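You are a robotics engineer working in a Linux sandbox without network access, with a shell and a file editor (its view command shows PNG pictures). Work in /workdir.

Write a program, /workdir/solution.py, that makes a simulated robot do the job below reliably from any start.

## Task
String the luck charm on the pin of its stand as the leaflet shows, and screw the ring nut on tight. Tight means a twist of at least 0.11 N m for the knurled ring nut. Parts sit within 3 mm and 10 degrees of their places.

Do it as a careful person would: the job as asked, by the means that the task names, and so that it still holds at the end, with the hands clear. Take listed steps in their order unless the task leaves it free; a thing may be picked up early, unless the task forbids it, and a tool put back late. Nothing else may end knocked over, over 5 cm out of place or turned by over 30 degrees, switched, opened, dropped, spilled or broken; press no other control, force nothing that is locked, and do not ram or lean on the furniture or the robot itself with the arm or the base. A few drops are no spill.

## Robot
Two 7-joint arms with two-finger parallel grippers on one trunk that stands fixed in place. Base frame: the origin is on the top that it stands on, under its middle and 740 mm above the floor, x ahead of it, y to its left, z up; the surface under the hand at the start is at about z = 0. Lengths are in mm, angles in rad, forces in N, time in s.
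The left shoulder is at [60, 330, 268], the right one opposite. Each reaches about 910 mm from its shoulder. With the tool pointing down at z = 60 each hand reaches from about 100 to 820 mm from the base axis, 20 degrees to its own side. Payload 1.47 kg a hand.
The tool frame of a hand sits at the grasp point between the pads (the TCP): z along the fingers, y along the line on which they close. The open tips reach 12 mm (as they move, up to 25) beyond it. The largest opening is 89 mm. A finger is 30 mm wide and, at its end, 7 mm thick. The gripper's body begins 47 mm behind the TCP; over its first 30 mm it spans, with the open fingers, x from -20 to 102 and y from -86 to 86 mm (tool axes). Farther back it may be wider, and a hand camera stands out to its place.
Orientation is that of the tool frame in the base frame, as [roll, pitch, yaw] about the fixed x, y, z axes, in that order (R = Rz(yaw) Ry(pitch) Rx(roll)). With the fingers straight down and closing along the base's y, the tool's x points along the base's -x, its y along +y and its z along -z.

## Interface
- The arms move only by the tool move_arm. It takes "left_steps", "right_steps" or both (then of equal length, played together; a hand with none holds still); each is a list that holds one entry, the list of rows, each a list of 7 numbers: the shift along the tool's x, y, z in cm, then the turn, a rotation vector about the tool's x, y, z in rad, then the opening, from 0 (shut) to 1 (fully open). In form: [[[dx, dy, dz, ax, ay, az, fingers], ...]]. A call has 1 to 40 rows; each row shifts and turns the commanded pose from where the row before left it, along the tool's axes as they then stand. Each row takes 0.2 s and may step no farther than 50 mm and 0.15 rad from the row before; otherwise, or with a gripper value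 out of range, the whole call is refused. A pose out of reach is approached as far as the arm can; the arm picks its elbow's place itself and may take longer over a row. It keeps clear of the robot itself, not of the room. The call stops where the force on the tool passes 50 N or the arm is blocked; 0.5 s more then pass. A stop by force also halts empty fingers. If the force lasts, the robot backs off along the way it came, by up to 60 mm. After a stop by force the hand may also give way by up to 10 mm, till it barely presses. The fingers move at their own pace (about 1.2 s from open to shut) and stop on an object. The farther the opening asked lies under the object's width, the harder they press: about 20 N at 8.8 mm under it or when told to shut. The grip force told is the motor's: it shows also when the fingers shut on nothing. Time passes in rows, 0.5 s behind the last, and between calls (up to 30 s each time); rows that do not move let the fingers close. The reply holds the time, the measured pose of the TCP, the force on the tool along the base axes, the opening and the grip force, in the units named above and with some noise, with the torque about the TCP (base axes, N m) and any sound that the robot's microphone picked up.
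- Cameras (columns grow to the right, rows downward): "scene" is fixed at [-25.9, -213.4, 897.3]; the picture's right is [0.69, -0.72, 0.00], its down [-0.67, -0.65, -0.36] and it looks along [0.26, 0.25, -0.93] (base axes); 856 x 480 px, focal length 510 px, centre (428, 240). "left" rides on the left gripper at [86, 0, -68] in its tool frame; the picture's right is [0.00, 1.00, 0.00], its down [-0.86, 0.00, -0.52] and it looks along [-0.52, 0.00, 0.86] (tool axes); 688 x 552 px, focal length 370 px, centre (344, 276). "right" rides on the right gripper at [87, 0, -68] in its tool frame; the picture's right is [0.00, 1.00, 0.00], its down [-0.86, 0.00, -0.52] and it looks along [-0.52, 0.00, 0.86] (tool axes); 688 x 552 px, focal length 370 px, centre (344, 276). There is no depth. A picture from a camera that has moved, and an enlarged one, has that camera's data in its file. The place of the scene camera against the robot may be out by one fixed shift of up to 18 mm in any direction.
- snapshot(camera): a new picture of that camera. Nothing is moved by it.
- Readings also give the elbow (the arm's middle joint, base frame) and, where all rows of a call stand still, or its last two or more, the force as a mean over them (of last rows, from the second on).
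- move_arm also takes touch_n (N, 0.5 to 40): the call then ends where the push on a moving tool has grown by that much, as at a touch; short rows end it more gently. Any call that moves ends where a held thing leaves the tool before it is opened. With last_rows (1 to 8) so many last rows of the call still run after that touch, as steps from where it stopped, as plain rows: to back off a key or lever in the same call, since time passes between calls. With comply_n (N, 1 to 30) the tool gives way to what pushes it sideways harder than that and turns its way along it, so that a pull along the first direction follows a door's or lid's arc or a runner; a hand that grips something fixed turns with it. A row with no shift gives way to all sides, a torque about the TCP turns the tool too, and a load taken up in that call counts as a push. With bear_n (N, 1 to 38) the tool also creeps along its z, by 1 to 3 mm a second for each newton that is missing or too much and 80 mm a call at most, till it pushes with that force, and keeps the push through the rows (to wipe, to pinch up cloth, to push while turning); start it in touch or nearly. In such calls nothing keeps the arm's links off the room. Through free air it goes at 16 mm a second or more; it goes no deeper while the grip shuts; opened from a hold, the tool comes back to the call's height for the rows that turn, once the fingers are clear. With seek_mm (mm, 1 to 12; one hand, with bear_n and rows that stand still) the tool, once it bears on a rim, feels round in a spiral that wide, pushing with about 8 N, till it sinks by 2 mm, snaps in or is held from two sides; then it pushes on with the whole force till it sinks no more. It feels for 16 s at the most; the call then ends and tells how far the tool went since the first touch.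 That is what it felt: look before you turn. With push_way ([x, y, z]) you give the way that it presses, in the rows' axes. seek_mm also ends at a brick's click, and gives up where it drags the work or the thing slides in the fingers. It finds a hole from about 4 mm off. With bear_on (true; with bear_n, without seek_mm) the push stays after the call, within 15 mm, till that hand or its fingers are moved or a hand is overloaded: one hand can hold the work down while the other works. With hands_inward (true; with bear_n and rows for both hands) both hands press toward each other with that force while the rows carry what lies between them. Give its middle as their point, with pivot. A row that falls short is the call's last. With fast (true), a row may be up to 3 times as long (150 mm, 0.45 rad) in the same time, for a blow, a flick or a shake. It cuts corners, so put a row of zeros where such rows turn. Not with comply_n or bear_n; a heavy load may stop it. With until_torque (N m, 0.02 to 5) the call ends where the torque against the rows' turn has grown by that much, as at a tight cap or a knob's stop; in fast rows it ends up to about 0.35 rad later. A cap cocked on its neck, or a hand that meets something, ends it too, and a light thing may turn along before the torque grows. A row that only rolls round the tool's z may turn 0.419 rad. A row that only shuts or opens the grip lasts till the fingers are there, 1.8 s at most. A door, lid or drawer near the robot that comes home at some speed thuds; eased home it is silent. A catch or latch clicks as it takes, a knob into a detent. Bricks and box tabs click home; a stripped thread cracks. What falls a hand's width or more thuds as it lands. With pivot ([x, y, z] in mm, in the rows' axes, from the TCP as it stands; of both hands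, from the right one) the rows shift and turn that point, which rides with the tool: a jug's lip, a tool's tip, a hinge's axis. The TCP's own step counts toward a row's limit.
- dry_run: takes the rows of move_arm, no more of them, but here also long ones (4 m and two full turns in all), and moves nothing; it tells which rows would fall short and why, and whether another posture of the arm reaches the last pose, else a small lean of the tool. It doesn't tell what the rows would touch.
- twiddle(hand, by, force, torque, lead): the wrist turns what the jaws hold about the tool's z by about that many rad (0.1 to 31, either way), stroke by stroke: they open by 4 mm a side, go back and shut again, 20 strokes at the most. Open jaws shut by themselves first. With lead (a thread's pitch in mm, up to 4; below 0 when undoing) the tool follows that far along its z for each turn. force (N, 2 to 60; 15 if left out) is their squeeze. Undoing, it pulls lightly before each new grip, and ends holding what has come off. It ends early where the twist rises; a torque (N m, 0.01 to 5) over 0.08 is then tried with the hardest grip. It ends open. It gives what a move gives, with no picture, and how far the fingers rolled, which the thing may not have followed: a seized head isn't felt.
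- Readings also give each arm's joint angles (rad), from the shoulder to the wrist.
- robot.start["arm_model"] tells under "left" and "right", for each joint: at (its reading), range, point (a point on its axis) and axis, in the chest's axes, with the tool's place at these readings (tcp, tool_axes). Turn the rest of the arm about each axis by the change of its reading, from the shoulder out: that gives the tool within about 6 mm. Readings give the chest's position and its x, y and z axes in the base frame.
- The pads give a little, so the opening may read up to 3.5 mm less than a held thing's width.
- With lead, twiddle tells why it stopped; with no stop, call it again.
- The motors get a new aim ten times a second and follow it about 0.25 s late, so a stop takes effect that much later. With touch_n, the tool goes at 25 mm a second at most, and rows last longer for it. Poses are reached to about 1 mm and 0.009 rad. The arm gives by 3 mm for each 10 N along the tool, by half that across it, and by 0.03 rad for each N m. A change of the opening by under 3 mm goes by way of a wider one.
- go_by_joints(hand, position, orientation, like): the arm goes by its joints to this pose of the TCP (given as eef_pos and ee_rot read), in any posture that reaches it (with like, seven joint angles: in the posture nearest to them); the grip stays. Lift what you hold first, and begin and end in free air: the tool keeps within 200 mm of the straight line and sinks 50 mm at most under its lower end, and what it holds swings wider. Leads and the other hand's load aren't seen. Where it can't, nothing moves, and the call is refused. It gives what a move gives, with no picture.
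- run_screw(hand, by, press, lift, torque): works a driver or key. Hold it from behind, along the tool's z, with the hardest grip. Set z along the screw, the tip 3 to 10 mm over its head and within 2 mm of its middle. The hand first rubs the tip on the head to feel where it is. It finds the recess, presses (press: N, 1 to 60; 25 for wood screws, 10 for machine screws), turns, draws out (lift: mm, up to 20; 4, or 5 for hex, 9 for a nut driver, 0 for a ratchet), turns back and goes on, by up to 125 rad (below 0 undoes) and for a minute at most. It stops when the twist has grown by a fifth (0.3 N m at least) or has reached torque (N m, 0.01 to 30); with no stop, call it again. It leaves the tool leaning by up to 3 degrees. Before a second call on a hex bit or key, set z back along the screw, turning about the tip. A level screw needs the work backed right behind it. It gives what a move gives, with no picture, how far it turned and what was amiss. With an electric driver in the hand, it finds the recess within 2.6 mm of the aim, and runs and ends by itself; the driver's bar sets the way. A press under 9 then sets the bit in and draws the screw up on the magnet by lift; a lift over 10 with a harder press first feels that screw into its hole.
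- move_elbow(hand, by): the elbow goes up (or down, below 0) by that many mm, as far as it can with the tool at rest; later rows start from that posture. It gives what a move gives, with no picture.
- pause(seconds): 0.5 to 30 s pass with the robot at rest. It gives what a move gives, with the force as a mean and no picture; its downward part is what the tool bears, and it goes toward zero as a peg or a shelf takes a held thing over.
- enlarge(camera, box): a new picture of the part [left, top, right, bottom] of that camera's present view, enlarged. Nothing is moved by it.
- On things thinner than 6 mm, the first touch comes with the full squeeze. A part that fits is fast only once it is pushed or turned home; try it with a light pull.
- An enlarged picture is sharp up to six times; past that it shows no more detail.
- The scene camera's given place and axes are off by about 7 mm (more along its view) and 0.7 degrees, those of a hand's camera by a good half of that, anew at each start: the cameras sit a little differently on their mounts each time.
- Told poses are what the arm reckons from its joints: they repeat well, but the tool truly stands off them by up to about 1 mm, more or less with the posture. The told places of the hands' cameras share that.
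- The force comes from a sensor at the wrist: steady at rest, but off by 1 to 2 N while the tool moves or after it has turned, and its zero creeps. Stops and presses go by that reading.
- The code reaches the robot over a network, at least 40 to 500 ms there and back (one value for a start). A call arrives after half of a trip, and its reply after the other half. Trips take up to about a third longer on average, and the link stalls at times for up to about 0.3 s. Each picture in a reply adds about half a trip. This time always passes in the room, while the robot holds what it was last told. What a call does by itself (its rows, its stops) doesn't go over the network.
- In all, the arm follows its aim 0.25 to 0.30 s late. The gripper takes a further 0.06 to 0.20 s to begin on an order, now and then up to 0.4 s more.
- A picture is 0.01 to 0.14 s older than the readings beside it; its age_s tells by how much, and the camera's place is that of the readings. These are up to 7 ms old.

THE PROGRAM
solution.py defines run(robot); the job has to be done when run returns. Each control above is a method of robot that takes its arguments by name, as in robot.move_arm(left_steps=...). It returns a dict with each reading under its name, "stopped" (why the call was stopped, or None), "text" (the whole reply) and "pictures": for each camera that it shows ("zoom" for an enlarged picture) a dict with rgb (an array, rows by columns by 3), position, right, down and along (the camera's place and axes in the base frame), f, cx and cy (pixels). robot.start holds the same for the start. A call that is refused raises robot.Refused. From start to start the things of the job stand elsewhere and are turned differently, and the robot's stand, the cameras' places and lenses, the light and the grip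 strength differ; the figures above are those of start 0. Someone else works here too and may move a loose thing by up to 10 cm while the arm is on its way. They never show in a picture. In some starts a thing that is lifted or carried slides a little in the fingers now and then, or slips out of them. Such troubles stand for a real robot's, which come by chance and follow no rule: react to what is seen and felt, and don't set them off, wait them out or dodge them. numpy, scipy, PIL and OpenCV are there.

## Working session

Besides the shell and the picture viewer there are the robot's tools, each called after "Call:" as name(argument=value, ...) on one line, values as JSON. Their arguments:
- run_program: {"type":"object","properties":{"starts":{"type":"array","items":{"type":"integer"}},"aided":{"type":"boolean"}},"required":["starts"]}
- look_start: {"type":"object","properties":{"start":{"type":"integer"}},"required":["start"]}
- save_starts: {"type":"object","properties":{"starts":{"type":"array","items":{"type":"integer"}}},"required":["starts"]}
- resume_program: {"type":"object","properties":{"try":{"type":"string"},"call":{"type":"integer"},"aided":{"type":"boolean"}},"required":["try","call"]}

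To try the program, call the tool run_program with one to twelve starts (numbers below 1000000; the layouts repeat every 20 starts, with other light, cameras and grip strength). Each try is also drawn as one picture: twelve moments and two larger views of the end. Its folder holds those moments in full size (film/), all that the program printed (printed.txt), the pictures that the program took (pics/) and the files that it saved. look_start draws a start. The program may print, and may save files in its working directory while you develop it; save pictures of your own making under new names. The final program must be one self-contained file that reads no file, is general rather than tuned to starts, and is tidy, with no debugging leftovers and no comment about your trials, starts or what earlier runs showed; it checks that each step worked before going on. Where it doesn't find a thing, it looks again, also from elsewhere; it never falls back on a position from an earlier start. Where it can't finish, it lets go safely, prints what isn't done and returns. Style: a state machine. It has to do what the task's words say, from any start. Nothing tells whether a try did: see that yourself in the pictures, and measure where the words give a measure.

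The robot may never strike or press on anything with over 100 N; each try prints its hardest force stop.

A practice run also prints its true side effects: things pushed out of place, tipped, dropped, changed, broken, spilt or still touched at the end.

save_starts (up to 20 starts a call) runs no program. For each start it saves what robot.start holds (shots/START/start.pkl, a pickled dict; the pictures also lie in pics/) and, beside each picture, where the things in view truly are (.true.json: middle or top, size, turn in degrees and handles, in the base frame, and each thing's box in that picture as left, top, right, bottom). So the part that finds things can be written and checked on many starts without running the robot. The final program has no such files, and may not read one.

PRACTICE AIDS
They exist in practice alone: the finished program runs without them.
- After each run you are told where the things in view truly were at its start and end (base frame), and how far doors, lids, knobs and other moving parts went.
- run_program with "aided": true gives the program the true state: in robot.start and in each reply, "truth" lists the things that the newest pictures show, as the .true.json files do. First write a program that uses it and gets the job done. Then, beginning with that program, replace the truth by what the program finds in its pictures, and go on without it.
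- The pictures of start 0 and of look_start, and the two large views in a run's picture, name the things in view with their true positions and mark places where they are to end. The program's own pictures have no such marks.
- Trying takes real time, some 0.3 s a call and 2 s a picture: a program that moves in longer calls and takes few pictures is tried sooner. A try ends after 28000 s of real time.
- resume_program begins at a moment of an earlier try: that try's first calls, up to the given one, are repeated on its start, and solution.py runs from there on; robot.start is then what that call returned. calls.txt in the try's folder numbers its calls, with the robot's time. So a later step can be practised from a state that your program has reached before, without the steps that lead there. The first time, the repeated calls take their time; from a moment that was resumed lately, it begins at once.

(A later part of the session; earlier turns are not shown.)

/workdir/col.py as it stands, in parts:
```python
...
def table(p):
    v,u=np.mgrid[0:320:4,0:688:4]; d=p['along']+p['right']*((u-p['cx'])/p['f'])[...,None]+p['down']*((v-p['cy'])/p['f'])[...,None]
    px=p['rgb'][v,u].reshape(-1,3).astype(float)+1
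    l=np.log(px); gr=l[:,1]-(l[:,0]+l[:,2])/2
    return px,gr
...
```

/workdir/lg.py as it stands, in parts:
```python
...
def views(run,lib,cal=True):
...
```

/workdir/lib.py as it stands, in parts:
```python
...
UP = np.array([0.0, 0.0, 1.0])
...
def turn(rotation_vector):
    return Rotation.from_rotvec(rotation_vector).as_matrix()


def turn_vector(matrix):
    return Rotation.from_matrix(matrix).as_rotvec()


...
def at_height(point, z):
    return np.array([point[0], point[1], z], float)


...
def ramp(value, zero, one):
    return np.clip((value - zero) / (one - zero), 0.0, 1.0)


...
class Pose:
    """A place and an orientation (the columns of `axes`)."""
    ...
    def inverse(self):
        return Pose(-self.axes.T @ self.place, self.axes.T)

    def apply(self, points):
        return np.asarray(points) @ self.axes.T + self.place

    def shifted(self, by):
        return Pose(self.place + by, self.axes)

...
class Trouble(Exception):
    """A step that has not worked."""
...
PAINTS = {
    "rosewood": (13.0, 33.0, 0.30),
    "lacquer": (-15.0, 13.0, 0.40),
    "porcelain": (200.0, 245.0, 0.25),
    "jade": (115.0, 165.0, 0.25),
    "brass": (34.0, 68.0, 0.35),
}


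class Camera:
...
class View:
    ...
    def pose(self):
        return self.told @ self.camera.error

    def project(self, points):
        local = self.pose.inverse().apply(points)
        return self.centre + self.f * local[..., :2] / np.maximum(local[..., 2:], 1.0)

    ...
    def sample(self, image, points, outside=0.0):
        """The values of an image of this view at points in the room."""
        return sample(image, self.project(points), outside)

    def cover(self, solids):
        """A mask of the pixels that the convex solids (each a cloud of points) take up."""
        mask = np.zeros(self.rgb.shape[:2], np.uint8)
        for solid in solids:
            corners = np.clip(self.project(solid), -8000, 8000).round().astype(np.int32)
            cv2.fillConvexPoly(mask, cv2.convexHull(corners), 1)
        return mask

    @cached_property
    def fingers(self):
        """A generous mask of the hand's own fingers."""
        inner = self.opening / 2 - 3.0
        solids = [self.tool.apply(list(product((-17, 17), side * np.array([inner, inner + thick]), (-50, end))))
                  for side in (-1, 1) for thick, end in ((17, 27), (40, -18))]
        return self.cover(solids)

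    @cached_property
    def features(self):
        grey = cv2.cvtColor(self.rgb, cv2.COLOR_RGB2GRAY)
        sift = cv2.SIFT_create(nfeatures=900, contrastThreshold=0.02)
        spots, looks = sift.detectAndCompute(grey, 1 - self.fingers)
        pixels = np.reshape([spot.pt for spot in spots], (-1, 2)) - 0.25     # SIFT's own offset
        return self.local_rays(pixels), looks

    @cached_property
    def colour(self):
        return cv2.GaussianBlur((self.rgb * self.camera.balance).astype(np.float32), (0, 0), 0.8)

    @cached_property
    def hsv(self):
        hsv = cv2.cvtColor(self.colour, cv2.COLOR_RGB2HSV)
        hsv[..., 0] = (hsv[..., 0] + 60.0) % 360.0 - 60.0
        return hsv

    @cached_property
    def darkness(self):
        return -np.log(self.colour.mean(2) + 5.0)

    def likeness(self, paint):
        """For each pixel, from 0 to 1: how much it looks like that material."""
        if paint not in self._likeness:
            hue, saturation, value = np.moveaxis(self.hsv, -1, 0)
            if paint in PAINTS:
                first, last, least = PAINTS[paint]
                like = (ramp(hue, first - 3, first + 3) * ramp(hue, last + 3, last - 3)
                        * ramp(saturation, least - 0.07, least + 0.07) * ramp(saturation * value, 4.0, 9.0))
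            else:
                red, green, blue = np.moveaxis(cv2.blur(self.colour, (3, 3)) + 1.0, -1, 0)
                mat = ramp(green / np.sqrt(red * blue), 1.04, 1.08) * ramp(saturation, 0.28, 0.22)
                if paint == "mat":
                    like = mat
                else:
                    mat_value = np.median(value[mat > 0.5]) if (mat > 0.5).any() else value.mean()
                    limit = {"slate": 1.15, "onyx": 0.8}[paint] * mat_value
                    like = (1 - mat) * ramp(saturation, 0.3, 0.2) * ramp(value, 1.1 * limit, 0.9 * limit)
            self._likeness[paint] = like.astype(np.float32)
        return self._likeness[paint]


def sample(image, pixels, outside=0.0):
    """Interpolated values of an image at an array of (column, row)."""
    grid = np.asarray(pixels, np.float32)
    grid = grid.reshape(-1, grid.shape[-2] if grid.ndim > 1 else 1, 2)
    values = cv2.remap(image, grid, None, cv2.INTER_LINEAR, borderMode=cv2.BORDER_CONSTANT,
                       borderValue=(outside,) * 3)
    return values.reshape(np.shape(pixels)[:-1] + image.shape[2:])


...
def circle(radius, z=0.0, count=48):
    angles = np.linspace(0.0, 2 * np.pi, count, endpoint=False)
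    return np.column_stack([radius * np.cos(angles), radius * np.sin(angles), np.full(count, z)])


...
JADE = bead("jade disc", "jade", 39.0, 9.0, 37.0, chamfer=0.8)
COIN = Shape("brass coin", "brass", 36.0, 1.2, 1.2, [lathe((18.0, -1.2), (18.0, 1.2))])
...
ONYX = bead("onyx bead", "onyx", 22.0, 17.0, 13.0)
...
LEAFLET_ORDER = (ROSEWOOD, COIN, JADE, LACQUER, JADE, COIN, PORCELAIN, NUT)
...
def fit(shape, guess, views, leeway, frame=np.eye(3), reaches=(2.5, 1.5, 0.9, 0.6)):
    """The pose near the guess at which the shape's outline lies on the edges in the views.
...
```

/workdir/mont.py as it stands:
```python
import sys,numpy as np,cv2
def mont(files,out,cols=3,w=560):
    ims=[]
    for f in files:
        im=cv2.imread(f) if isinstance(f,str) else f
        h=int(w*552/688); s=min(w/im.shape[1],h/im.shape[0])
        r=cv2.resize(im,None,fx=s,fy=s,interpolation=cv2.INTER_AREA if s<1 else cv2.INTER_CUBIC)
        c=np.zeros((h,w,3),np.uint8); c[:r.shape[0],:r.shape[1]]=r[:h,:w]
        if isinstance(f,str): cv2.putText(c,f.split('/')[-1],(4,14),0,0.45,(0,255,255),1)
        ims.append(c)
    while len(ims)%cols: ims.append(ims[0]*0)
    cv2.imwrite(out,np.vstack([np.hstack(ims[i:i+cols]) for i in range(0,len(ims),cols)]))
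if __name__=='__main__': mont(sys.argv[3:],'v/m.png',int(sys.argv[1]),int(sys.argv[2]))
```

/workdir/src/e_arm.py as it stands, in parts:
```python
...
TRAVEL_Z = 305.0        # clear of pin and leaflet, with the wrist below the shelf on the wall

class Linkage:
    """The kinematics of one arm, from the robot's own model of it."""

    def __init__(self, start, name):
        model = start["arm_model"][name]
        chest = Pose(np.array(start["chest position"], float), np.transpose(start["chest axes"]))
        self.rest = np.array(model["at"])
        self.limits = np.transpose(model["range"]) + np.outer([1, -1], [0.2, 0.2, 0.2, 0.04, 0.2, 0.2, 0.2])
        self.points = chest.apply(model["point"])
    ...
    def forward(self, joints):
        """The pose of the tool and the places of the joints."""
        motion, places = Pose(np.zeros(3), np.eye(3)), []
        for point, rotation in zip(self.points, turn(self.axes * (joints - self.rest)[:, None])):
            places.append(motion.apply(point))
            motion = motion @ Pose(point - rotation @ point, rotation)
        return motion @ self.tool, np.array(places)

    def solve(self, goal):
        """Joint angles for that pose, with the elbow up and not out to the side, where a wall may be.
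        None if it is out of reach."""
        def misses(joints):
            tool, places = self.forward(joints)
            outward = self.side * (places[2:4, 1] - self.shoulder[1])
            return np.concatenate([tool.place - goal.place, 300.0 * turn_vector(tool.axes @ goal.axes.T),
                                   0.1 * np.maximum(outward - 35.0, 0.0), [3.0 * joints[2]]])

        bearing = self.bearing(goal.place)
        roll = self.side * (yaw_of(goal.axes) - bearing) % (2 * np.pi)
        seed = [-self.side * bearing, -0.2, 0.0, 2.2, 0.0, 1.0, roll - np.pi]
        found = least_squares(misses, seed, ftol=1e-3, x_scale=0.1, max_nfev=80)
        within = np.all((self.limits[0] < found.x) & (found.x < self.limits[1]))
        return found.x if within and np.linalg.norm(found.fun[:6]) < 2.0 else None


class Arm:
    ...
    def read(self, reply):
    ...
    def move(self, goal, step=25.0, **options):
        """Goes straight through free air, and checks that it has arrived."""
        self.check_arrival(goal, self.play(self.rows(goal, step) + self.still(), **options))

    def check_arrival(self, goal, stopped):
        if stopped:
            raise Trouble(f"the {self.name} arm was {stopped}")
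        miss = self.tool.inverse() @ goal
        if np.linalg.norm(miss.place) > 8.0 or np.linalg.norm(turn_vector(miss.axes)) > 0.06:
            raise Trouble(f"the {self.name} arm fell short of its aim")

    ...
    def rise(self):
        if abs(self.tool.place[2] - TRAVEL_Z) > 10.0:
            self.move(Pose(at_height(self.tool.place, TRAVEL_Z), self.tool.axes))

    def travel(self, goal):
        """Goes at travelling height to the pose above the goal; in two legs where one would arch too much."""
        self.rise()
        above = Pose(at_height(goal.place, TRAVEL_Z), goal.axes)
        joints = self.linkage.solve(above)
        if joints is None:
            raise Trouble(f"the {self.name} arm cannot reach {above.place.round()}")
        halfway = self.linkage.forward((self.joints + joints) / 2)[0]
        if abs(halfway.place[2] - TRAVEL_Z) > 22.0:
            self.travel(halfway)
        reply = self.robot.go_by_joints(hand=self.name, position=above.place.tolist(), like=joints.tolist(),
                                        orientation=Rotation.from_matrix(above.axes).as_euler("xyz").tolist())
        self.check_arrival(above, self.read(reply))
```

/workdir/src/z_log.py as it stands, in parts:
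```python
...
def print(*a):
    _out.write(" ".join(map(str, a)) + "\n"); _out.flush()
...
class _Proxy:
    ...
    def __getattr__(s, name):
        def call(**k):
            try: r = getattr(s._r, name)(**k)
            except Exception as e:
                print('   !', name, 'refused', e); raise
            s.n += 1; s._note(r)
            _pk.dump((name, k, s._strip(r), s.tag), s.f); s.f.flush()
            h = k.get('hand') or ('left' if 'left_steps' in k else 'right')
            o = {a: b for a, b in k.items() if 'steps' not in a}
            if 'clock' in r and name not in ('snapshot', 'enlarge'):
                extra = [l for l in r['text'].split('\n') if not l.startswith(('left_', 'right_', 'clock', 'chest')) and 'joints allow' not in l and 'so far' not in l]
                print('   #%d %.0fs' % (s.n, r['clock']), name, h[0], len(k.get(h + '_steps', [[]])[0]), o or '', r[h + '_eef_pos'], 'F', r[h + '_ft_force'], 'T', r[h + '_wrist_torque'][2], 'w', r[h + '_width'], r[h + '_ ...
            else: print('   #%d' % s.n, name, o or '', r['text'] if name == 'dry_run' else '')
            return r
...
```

```bash
cd /workdir && python3 - <<'EOF'
s=open('src/e_arm.py').read()
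a=s.index('    def travel(')
s=s[:a]+'''    def travel(self, goal):
        """Goes at travelling height to the pose above the goal; in two legs where one would arch too much."""
        self.rise()
        joints = self.linkage.solve(above(goal))
        if joints is None:
            raise Trouble(f"the {self.name} arm cannot reach {goal.place.round()}")
        middle = (self.joints + joints) / 2
        halfway = self.linkage.forward(middle)[0]
        if abs(halfway.place[2] - TRAVEL_Z) > 20.0:
            self._go_by_joints(above(halfway), middle)
        self._go_by_joints(above(goal), joints)

    def _go_by_joints(self, goal, joints):
        reply = self.robot.go_by_joints(hand=self.name, position=goal.place.tolist(), like=joints.tolist(),
                                        orientation=Rotation.from_matrix(goal.axes).as_euler("xyz").tolist())
        self.check_arrival(goal, self.read(reply))

'''
s=s.replace("self.move(Pose(at_height(self.tool.place, TRAVEL_Z), self.tool.axes))","self.move(above(self.tool))")
s=s.replace('''class Linkage:''','''def above(pose):
    return Pose(at_height(pose.place, TRAVEL_Z), pose.axes)


class Linkage:''')
s=s.replace('''    def solve(self, goal):
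        """Joint angles for that pose, with the elbow up and not out to the side, where a wall may be.
        None if it is out of reach."""''','''    def solve(self, goal, tuck=0.1):
        """Joint angles for that pose with the elbow up, or None if it is out of reach.
        `tuck` weighs against an elbow that stands out to the side, where a wall may be."""''').replace("0.1 * np.maximum(outward","tuck * np.maximum(outward")
open('src/e_arm.py','w').write(s)
s=open('src/z_log.py').read()
s=s.replace("if 'steps' not in a}","if 'steps' not in a and a not in ('hand','position','orientation','like','box')}").replace("'clock', 'chest')","'clock', 'chest', 'head pan')")
open('src/z_log.py','w').write(s)
EOF
cat src/a_base.py src/b_camera.py src/c_shape.py src/e_arm.py > lib.py
python3 - <<'EOF'
from lg import *
import lib
from mont import mont
L,A,V=views('007_start7',lib)
mont([np.clip(v.rgb*v.camera.balance,0,255).astype(np.uint8)[...,::-1] for v in V],'v/m.png',4,440)
EOF
```

```text
(no output)
```

View /workdir/v/m.png

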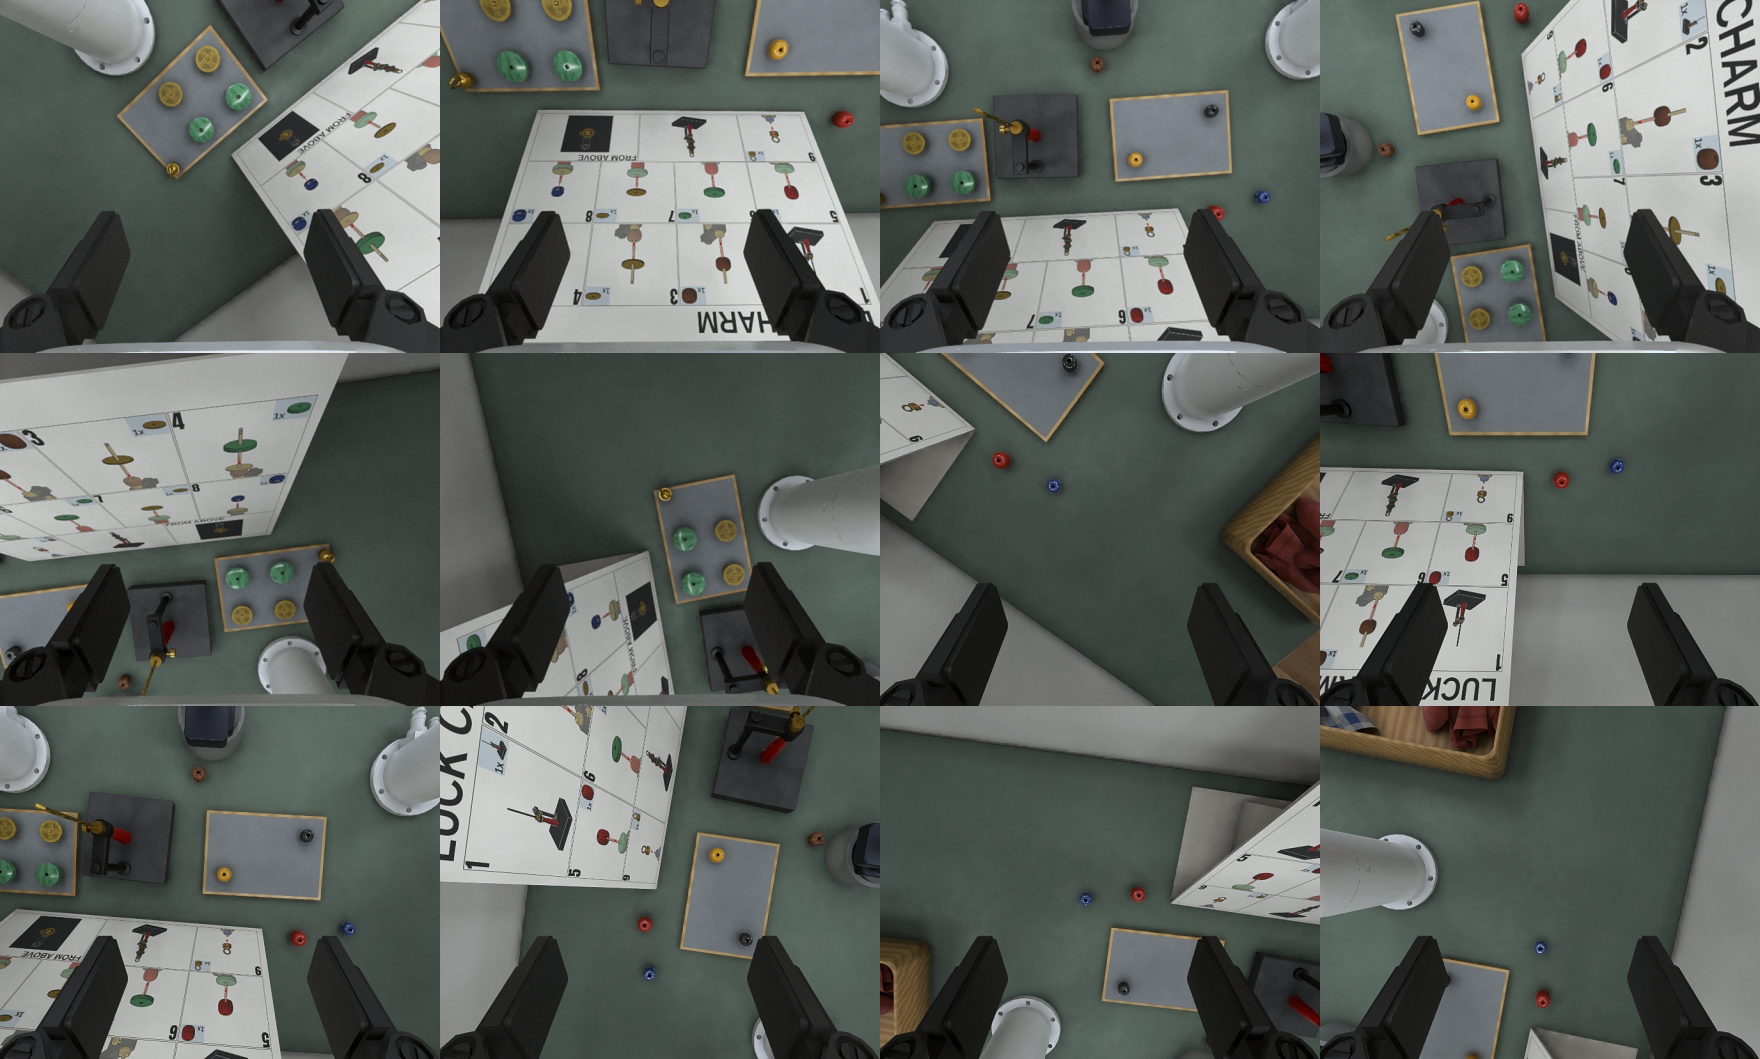

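```bash
cd /workdir && python3 - <<'EOF'
from lg import *
import lib
from lib import *
from mont import mont
L,A,V=views('007_start7',lib)
print([t for t in V[2].truth if 'rose' in t['name']])
print(L[3][2]['text'][-300:])
ims=[]
for i in (2,3,8,9):
    v=V[i]; c=v.project(np.array([60,0,50.])); k=3.2
    im=np.clip(v.rgb*v.camera.balance*1.6,0,255).astype(np.uint8)[...,::-1]
    im=cv2.warpAffine(im,np.array([[k,0,344-k*c[0]],[0,k,276-k*c[1]]]),(688,552),flags=cv2.INTER_CUBIC)
    for r,z,col in((50,0,(255,0,255)),(50,50,(0,255,255)),(70,100,(255,255,0))):
        for u in (v.project(circle(r,z))-c)*k+[344,276]: cv2.circle(im,tuple(u.round().astype(int).tolist()),2,col,-1)
    ims.append(im)
ims.append(cv2.imread('shots/7/pics/000_scene.png')); ims.append(cv2.imread('shots/13/pics/000_scene.png'))
mont(ims,'v/m.png',3,520)
EOF
```

```text
[{'name': 'rosewood bead', 'centre': [77.0, -17.0, 9.0], 'size': [24.0, 24.0, 18.0], 'yaw': -108.0, 'tilt': 0, 'foot_top_z': [0.0, 18.0]}]
taken
```

View /workdir/v/m.png

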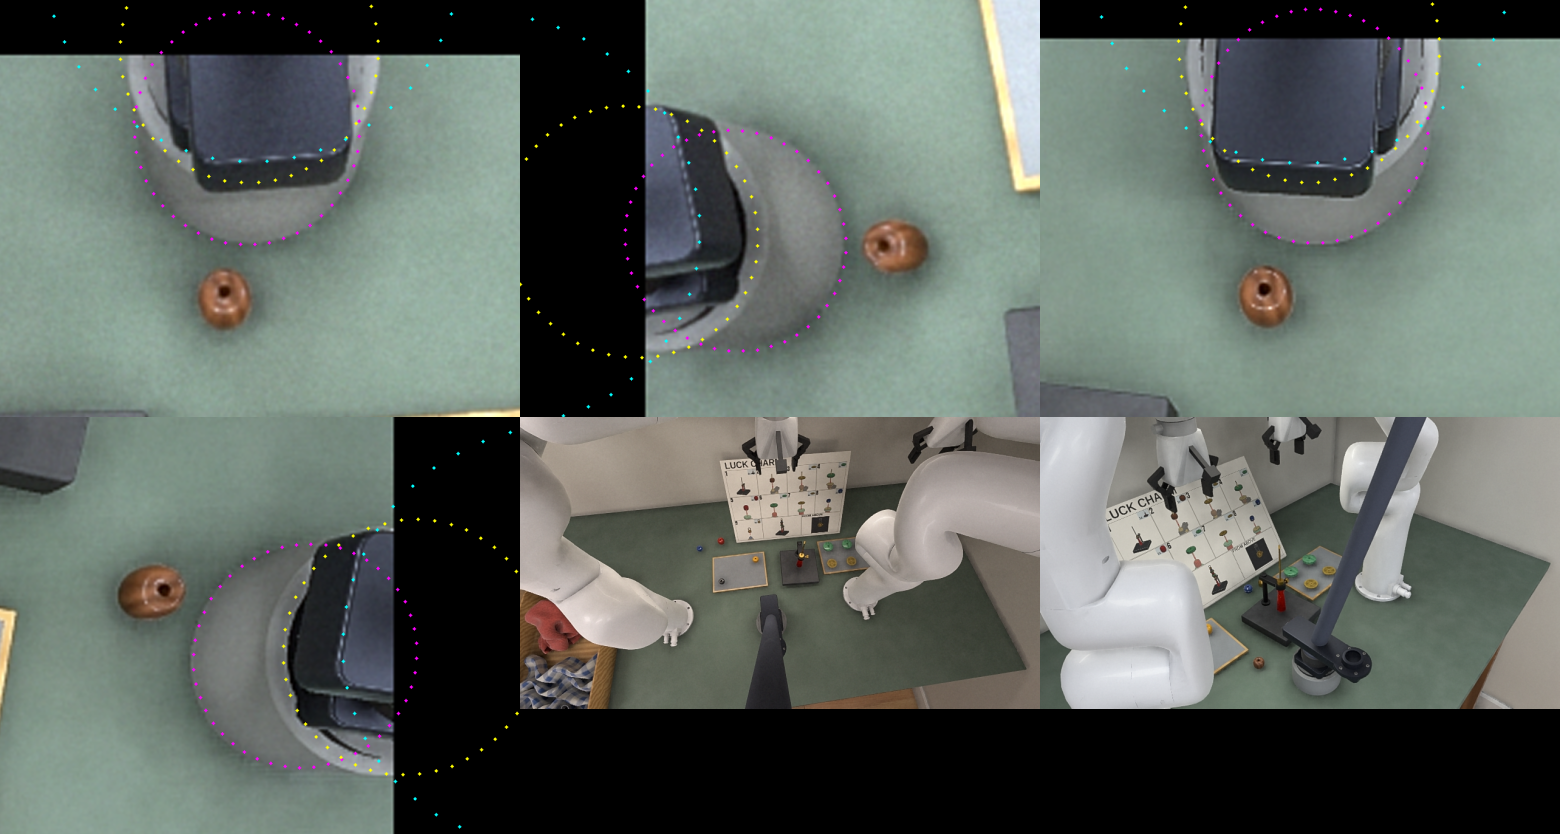

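View /workdir/runs/007_start7/film.png

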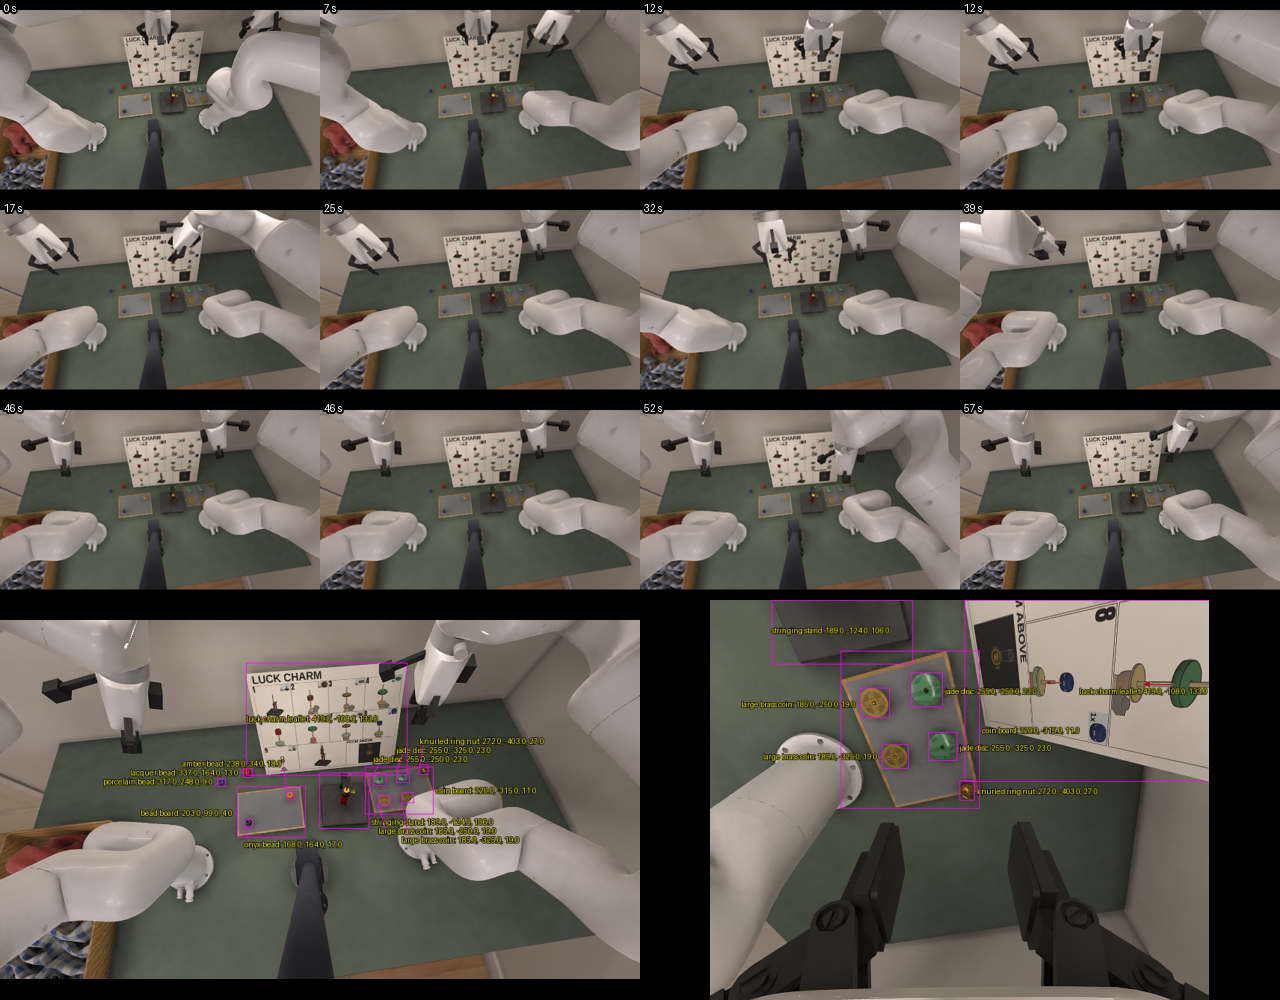

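```bash
cd /workdir && cat > t_map.py <<'EOF'
from lg import *
import lib,sys
from lib import *
L,A,V=views(sys.argv[1],lib)
V=[v for v in V if v.kind=='snapshot'][:12]
G=np.stack(np.meshgrid(np.arange(0,660,2.),np.arange(-660,660,2.),[0.],indexing='ij'),-1)[:,:,0]
def stack(f,z):
    out=[]
    for v in V:
        px=v.project(G+z*UP); im=np.where(v.fingers,np.nan,f(v)).astype(np.float32)
        m=sample(im,px,np.nan); d=G+z*UP-v.pose.place
        m[np.hypot(d[...,0],d[...,1])>1.4*-d[...,2]]=np.nan
        out.append(m)
    return np.array(out)
import warnings; warnings.simplefilter('ignore')
def paper(v):
    h,s,val=np.moveaxis(v.hsv,-1,0); mv=np.median(val[v.likeness('mat')>.5]); return val/mv/4
S=stack(lambda v:v.likeness('mat'),0)
ims=[np.nanmax(S,0),np.isfinite(S).sum(0)/12,np.nanmean(stack(lambda v:v.likeness('onyx'),20),0),np.nanmin(stack(paper,0),0),np.nanmean(stack(lambda v:v.likeness('brass'),16),0),np.nanmean(stack(lambda v:v.likeness('rosewood')+v.likeness('jade')+v.likeness('lacquer')+v.likeness('porcelain'),14),0)]
ims=[np.nan_to_num(i)[::-1,::-1]*255 for i in ims]
cv2.imwrite('v/m.png',np.vstack([np.hstack(ims[i:i+2]) for i in (0,2,4)]))
EOF
python3 t_map.py 007_start7
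```

```text
[ WARN:0@2.890] global loadsave.cpp:1063 imwrite_ Unsupported depth image for selected encoder is fallbacked to CV_8U.
```

View /workdir/v/m.png

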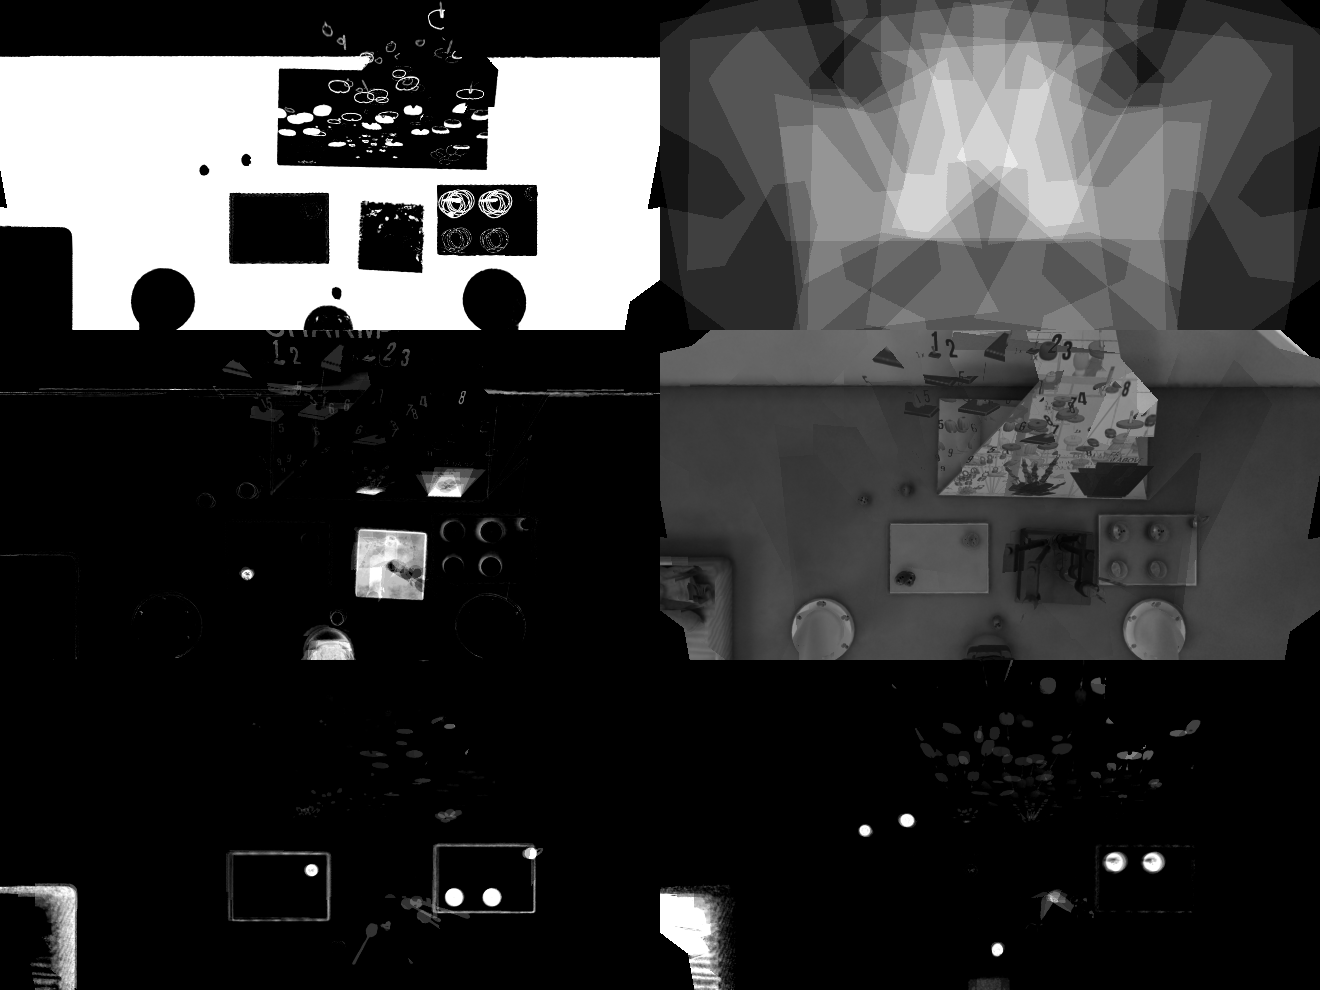

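```bash
cd /workdir && cat > src/d_scene.py <<'EOF'

# ------------------------------------------------------------------------------ the table in plan

CELL = 2.0
PLAN = np.stack(np.meshgrid(np.arange(-40.0, 760.0, CELL), np.arange(-680.0, 680.0, CELL), 0.0,
                            indexing="ij"), -1)[:, :, 0]

BOARD_SIZE = (140.0, 200.0, 8.0)
STAND_SIZE = (132.0, 132.0, 20.0)
LEAFLET_SIZE = (193.0, 420.0, 265.0)
LEAFLET_FACE = np.array([-0.89, 0.0, 0.456])    # the normal of the page, which leans back
PEG_Z = 18.0                                    # where a disc lies on its peg
COLLAR_Z = 119.0                                # where the first part lies on the pin
PIN_Z = 212.0


@dataclass
class Block:
    """An upright box on the table, with its front cut to a slope if `face` is given."""
    pose: Pose
    size: tuple
    face: np.ndarray = None

    def level_gap(self, points):
        return (abs(self.pose.inverse().apply(points)[..., :2]) - np.divide(self.size[:2], 2)).max(-1)

    def gap(self, points):
        gap = np.maximum(self.level_gap(points), points[..., 2] - self.size[2])
        if self.face is not None:
            gap = np.maximum(gap, (self.pose.inverse().apply(points) + [self.size[0] / 2, 0, 0]) @ self.face)
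        return gap


@dataclass
class Column:
    """An upright cylinder on the table; `top` is the middle of its upper face."""
    top: np.ndarray
    radius: float

    def gap(self, points):
        x, y, z = np.moveaxis(points - self.top, -1, 0)
        return np.maximum(np.hypot(x, y) - self.radius, z)


@dataclass(eq=False)
class Part:
    """A loose thing on the table."""
    shape: Shape
    pose: Pose

    def gap(self, points):
        return Column(self.pose.place + self.shape.top * UP, self.shape.width / 2).gap(points)


def ring_mean(plan, inner, outer):
    """For each cell, the mean of the plan between these distances from it."""
    along = np.arange(-np.ceil(outer / CELL), np.ceil(outer / CELL) + 1) * CELL
    distance = np.hypot(*np.meshgrid(along, along))
    ring = (inner <= distance) & (distance <= outer)
    return cv2.filter2D(plan, -1, ring / ring.sum())


def find_block(plan, size, yaws, what):
    """The pose of the rectangle of that size which stands out most in the plan."""
    inner = np.round(np.array(size[1::-1]) / CELL / 2 - 0.5).astype(int) * 2 + 1
    outer = inner + 8
    side = max(plan.shape) + 60
    best = (0.4, None)
    for yaw in yaws:
        to_plan = cv2.getRotationMatrix2D((side / 2, side / 2), np.degrees(yaw), 1.0)
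        to_plan[:, 2] += (np.array(plan.shape[::-1]) - side) / 2
        turned = cv2.warpAffine(plan, to_plan, (side, side), flags=cv2.INTER_LINEAR | cv2.WARP_INVERSE_MAP,
                                borderMode=cv2.BORDER_REPLICATE)
        core, whole = (cv2.boxFilter(turned, -1, box.tolist(), normalize=False) for box in (inner, outer))
        _, score, _, spot = cv2.minMaxLoc(core / inner.prod() - (whole - core) / (outer.prod() - inner.prod()))
        if score > best[0]:
            column, row = to_plan @ [*spot, 1.0]
            best = (score, Pose(PLAN[0, 0] + CELL * np.array([row, column, 0.0]), turn(yaw * UP)))
    if best[1] is None:
        raise Trouble(f"the {what} is not to be seen")
    DEBUG(what, best[0], best[1].place, np.degrees(turn_vector(best[1].axes)[2]))
    return best[1]


class Scene:
    """Where things stand on the table, as the survey pictures show it."""

    def __init__(self, views, shapes):
        self.views = views
        covered = ramp(self.plan("mat", 0.0), 0.4, 0.1)
        self.leaflet = Block(find_block(covered, LEAFLET_SIZE, np.radians(np.arange(-30, 31)), "leaflet"),
                             LEAFLET_SIZE, LEAFLET_FACE)
        ground = 1.0 - covered
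        covered[self.leaflet.level_gap(PLAN) < 2.0] = 0.0
        dark = covered * self.plan("slate", STAND_SIZE[2])
        self.stand = Block(find_block(dark, STAND_SIZE, np.radians(np.arange(-45, 45, 2)), "stand"), STAND_SIZE)
        self.platforms = [self.stand]
        for _ in range(2):
            covered[self.platforms[-1].level_gap(PLAN) < 2.0] = 0.0
            board = find_block(covered, BOARD_SIZE, np.radians(np.arange(-90, 90, 1.5)), "board")
            self.platforms.append(Block(board, BOARD_SIZE))
        for platform in self.platforms:
            ground[platform.level_gap(PLAN) < 0.0] = 1.0
        self.parts = self.find_parts(shapes, ring_mean(ground, 0.0, 30.0) > 0.45)

    def plan(self, paint, z):
        """For each cell at that height: how much it looks like the material, in the mean of the views."""
        total, count = np.zeros((2, *PLAN.shape[:2]), np.float32)
        for view in self.views:
            like = view.sample(np.where(view.fingers, np.nan, view.likeness(paint)), PLAN + z * UP, np.nan)
            x, y, down = np.moveaxis(view.pose.place - PLAN, -1, 0)
            seen = np.isfinite(like) & (np.hypot(x, y) < 1.5 * down)
            total[seen] += like[seen]
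            count += seen
        return total / np.maximum(count, 1.0)

    def find_parts(self, shapes, on_table):
        """The best round patch of colour for each of the shapes, the large ones first."""
        plans, parts = {}, []
        for shape in sorted(shapes, key=lambda shape: -shape.width):
            if shape.paint not in plans:
                plans[shape.paint] = self.plan(shape.paint, 15.0)
            plan, radius = plans[shape.paint], shape.width / 2
            score = on_table * (ring_mean(plan, 3.0, radius - 2.0) - ring_mean(plan, radius + 5.0, radius + 11.0))
            best = np.unravel_index(np.argmax(score), score.shape)
            DEBUG(shape.name, score[best], PLAN[best])
            if score[best] > (0.65 if shape is COIN else 0.3):
                parts.append(Part(shape, Pose(PLAN[best], np.eye(3))))
                plan[np.linalg.norm(PLAN - PLAN[best], axis=-1) < radius + 3.0] = 0.0
        alike = sorted((part for part in parts if part.shape in (NUT, AMBER)), key=self.brightness)
        for part, shape in zip(alike, (NUT, AMBER) if NUT in shapes else (AMBER,)):
            part.shape = shape
        for part in parts:
            floor = self.floor(part.pose.place)
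            on_peg = part.shape in (COIN, JADE) and floor == BOARD_SIZE[2]
            part.pose = part.pose.shifted(((PEG_Z if on_peg else floor) + part.shape.foot) * UP)
        return parts

    def brightness(self, part):
        """How light the darker spots of a yellow part are: amber glows, while brass mirrors the room."""
        points = np.concatenate([circle(radius, 15.0) for radius in (5.0, 7.0)]) + part.pose.place
        values = [view.sample(view.hsv, points)[view.sample(view.likeness("brass"), points) > 0.5, 2] / view.mat_value
                  for view in self.views]
        DEBUG("brightness", part.pose.place, np.percentile(np.concatenate(values), [10, 25, 50, 90]))
        return np.percentile(np.concatenate(values), 25)

    def floor(self, place):
        """The height of what a thing at that place rests on."""
        return max([0.0] + [platform.size[2] for platform in self.platforms if platform.level_gap(place) < 4.0])

    def obstacles(self, without=None):
        """Everything that a hand has to keep clear of, except the table and the arms."""
        pin = self.stand.pose.place
        wall = Block(self.leaflet.pose @ Pose(np.array([310.0, 0.0, 0.0]), np.eye(3)), (400.0, 3000.0, 1000.0))
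        return [self.leaflet, wall, *self.platforms, *(part for part in self.parts if part is not without),
                Column(at_height(pin, COLLAR_Z + 3.0), 55.0), Column(at_height(pin, PIN_Z), 20.0),
                Column(110.0 * UP, 72.0), Column(900.0 * UP, 40.0)]

EOF
python3 - <<'EOF'
s=open('src/b_camera.py').read()
a=s.index('    def likeness('); b=s.index('def sample(image')
s=s[:a]+'''    @cached_property
    def mat_value(self):
        """How light the mat is, which tells the exposure."""
        mat = self.likeness("mat") > 0.5
        return np.median(self.hsv[..., 2][mat] if mat.any() else self.hsv[..., 2])

    def likeness(self, paint):
        """For each pixel, from 0 to 1: how much it looks like that material."""
        if paint not in self._likeness:
            hue, saturation, value = np.moveaxis(self.hsv, -1, 0)
            if paint in PAINTS:
                first, last, least = PAINTS[paint]
                like = (ramp(hue, first - 3, first + 3) * ramp(hue, last + 3, last - 3)
                        * ramp(saturation, least - 0.07, least + 0.07) * ramp(saturation * value, 4.0, 9.0))
            elif paint in GREYS:
                like = ((1 - self.likeness("mat")) * ramp(saturation, 0.3, 0.2)
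                        * ramp(value / self.mat_value / GREYS[paint], 1.1, 0.9))
            else:
                red, green, blue = np.moveaxis(cv2.blur(self.colour, (3, 3)) + 1.0, -1, 0)
                like = ramp(green / np.sqrt(red * blue), 1.04, 1.08) * ramp(saturation, 0.28, 0.22)
            self._likeness[paint] = like.astype(np.float32)
        return self._likeness[paint]


'''+s[b:]
s=s.replace('''    "brass": (34.0, 68.0, 0.35),
}
''','''    "brass": (34.0, 68.0, 0.35),
}
GREYS = {"slate": 1.15, "onyx": 0.8}        # the lightest that each gets, as a multiple of the mat
''')
open('src/b_camera.py','w').write(s)
EOF
cat > mk.sh <<'EOF'
#!/bin/bash
cd /workdir
cat src/[a-h]_*.py > lib.py; echo "
def DEBUG(*a): print(*[round(float(x),2) if isinstance(x,(float,np.floating)) else x for x in a])" >> lib.py
cat lib.py $1 src/z_log.py > solution.py
EOF
chmod +x mk.sh; ./mk.sh; python3 - <<'EOF'
from lg import *
import lib,time
from lib import *
L,A,V=views('007_start7',lib)
t=time.time(); S=Scene(V,LEAFLET_ORDER+(AMBER,ONYX)); print(time.time()-t)
for p in S.parts:
    print(p.shape.name,p.pose.place,end=' ')
    for h in A:
        W=[v for v in V if v.hand==h and v.sample(1-v.fingers,p.pose.place[None]+circle(20)).all()]
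        if W: q,s=fit(p.shape,p.pose,W,[5,5,5,.01,.01,.01]); print(h,len(W),q.place,round(s,2),end=' ')
    print()
EOF
```

```text
leaflet 0.61 [108.39 718.81   0.  ] 5.0
stand 0.77 [ 189.32 -123.24    0.  ] -3.0
board 0.82 [202. 100.   0.] 0.0
board 0.77 [ 220. -316.    0.] 0.0
jade disc 0.9 [ 254. -326.    0.]
jade disc 0.87 [ 256. -250.    0.]
brass coin 0.99 [ 186. -324.    0.]
brass coin 0.99 [ 186. -250.    0.]
lacquer bead 0.99 [338. 164.   0.]
rosewood bead 0.98 [ 80. -16.   0.]
amber bead 0.98 [238.  36.   0.]
porcelain bead 0.97 [318. 250.   0.]
ring nut 0.81 [ 272. -406.    0.]
onyx bead 0.87 [170. 166.   0.]
brightness [238.  36.   0.] [1.42 1.87 2.03 2.24]
brightness [ 272. -406.    0.] [0.89 1.05 1.26 1.92]
4.482300043106079
jade disc [ 254.  -326.    22.5] right 5 [ 254.96 -323.57   22.16] 0.38 
jade disc [ 256.  -250.    22.5] left 1 [ 256.28 -258.63   10.23] 0.64 right 6 [ 254.94 -248.37   22.64] 0.3 
brass coin [ 186.  -324.    19.2] right 4 [ 184.88 -323.46   19.5 ] 0.62 
brass coin [ 186.  -250.    19.2] left 1 [ 184.64 -255.07   11.42] 0.89 right 4 [ 184.96 -248.48   19.59] 0.64 
lacquer bead [338. 164.  13.] left 5 [338.64 164.64  12.28] 0.3 right 2 [337.52 166.15  12.22] 0.46 
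rosewood bead [ 80. -16.   9.] left 2 [ 76.21 -16.63   4.37] 0.44 right 2 [ 76.24 -15.11   7.77] 0.36 
amber bead [238.  36.  18.] left 3 [239.07  34.45  15.83] 0.44 right 3 [237.9   36.88  16.6 ] 0.47 
porcelain bead [318.  250.    8.5] left 5 [318.33 249.26   8.38] 0.28 right 1 [317.73 253.24   4.52] 0.4 
ring nut [ 272. -406.   16.] right 3 [ 272.31 -402.89   15.32] 0.24 
onyx bead [170.  166.   16.5] left 2 [168.77 165.7   14.57] 0.35 right 2 [166.87 167.31  13.32] 0.38 
```

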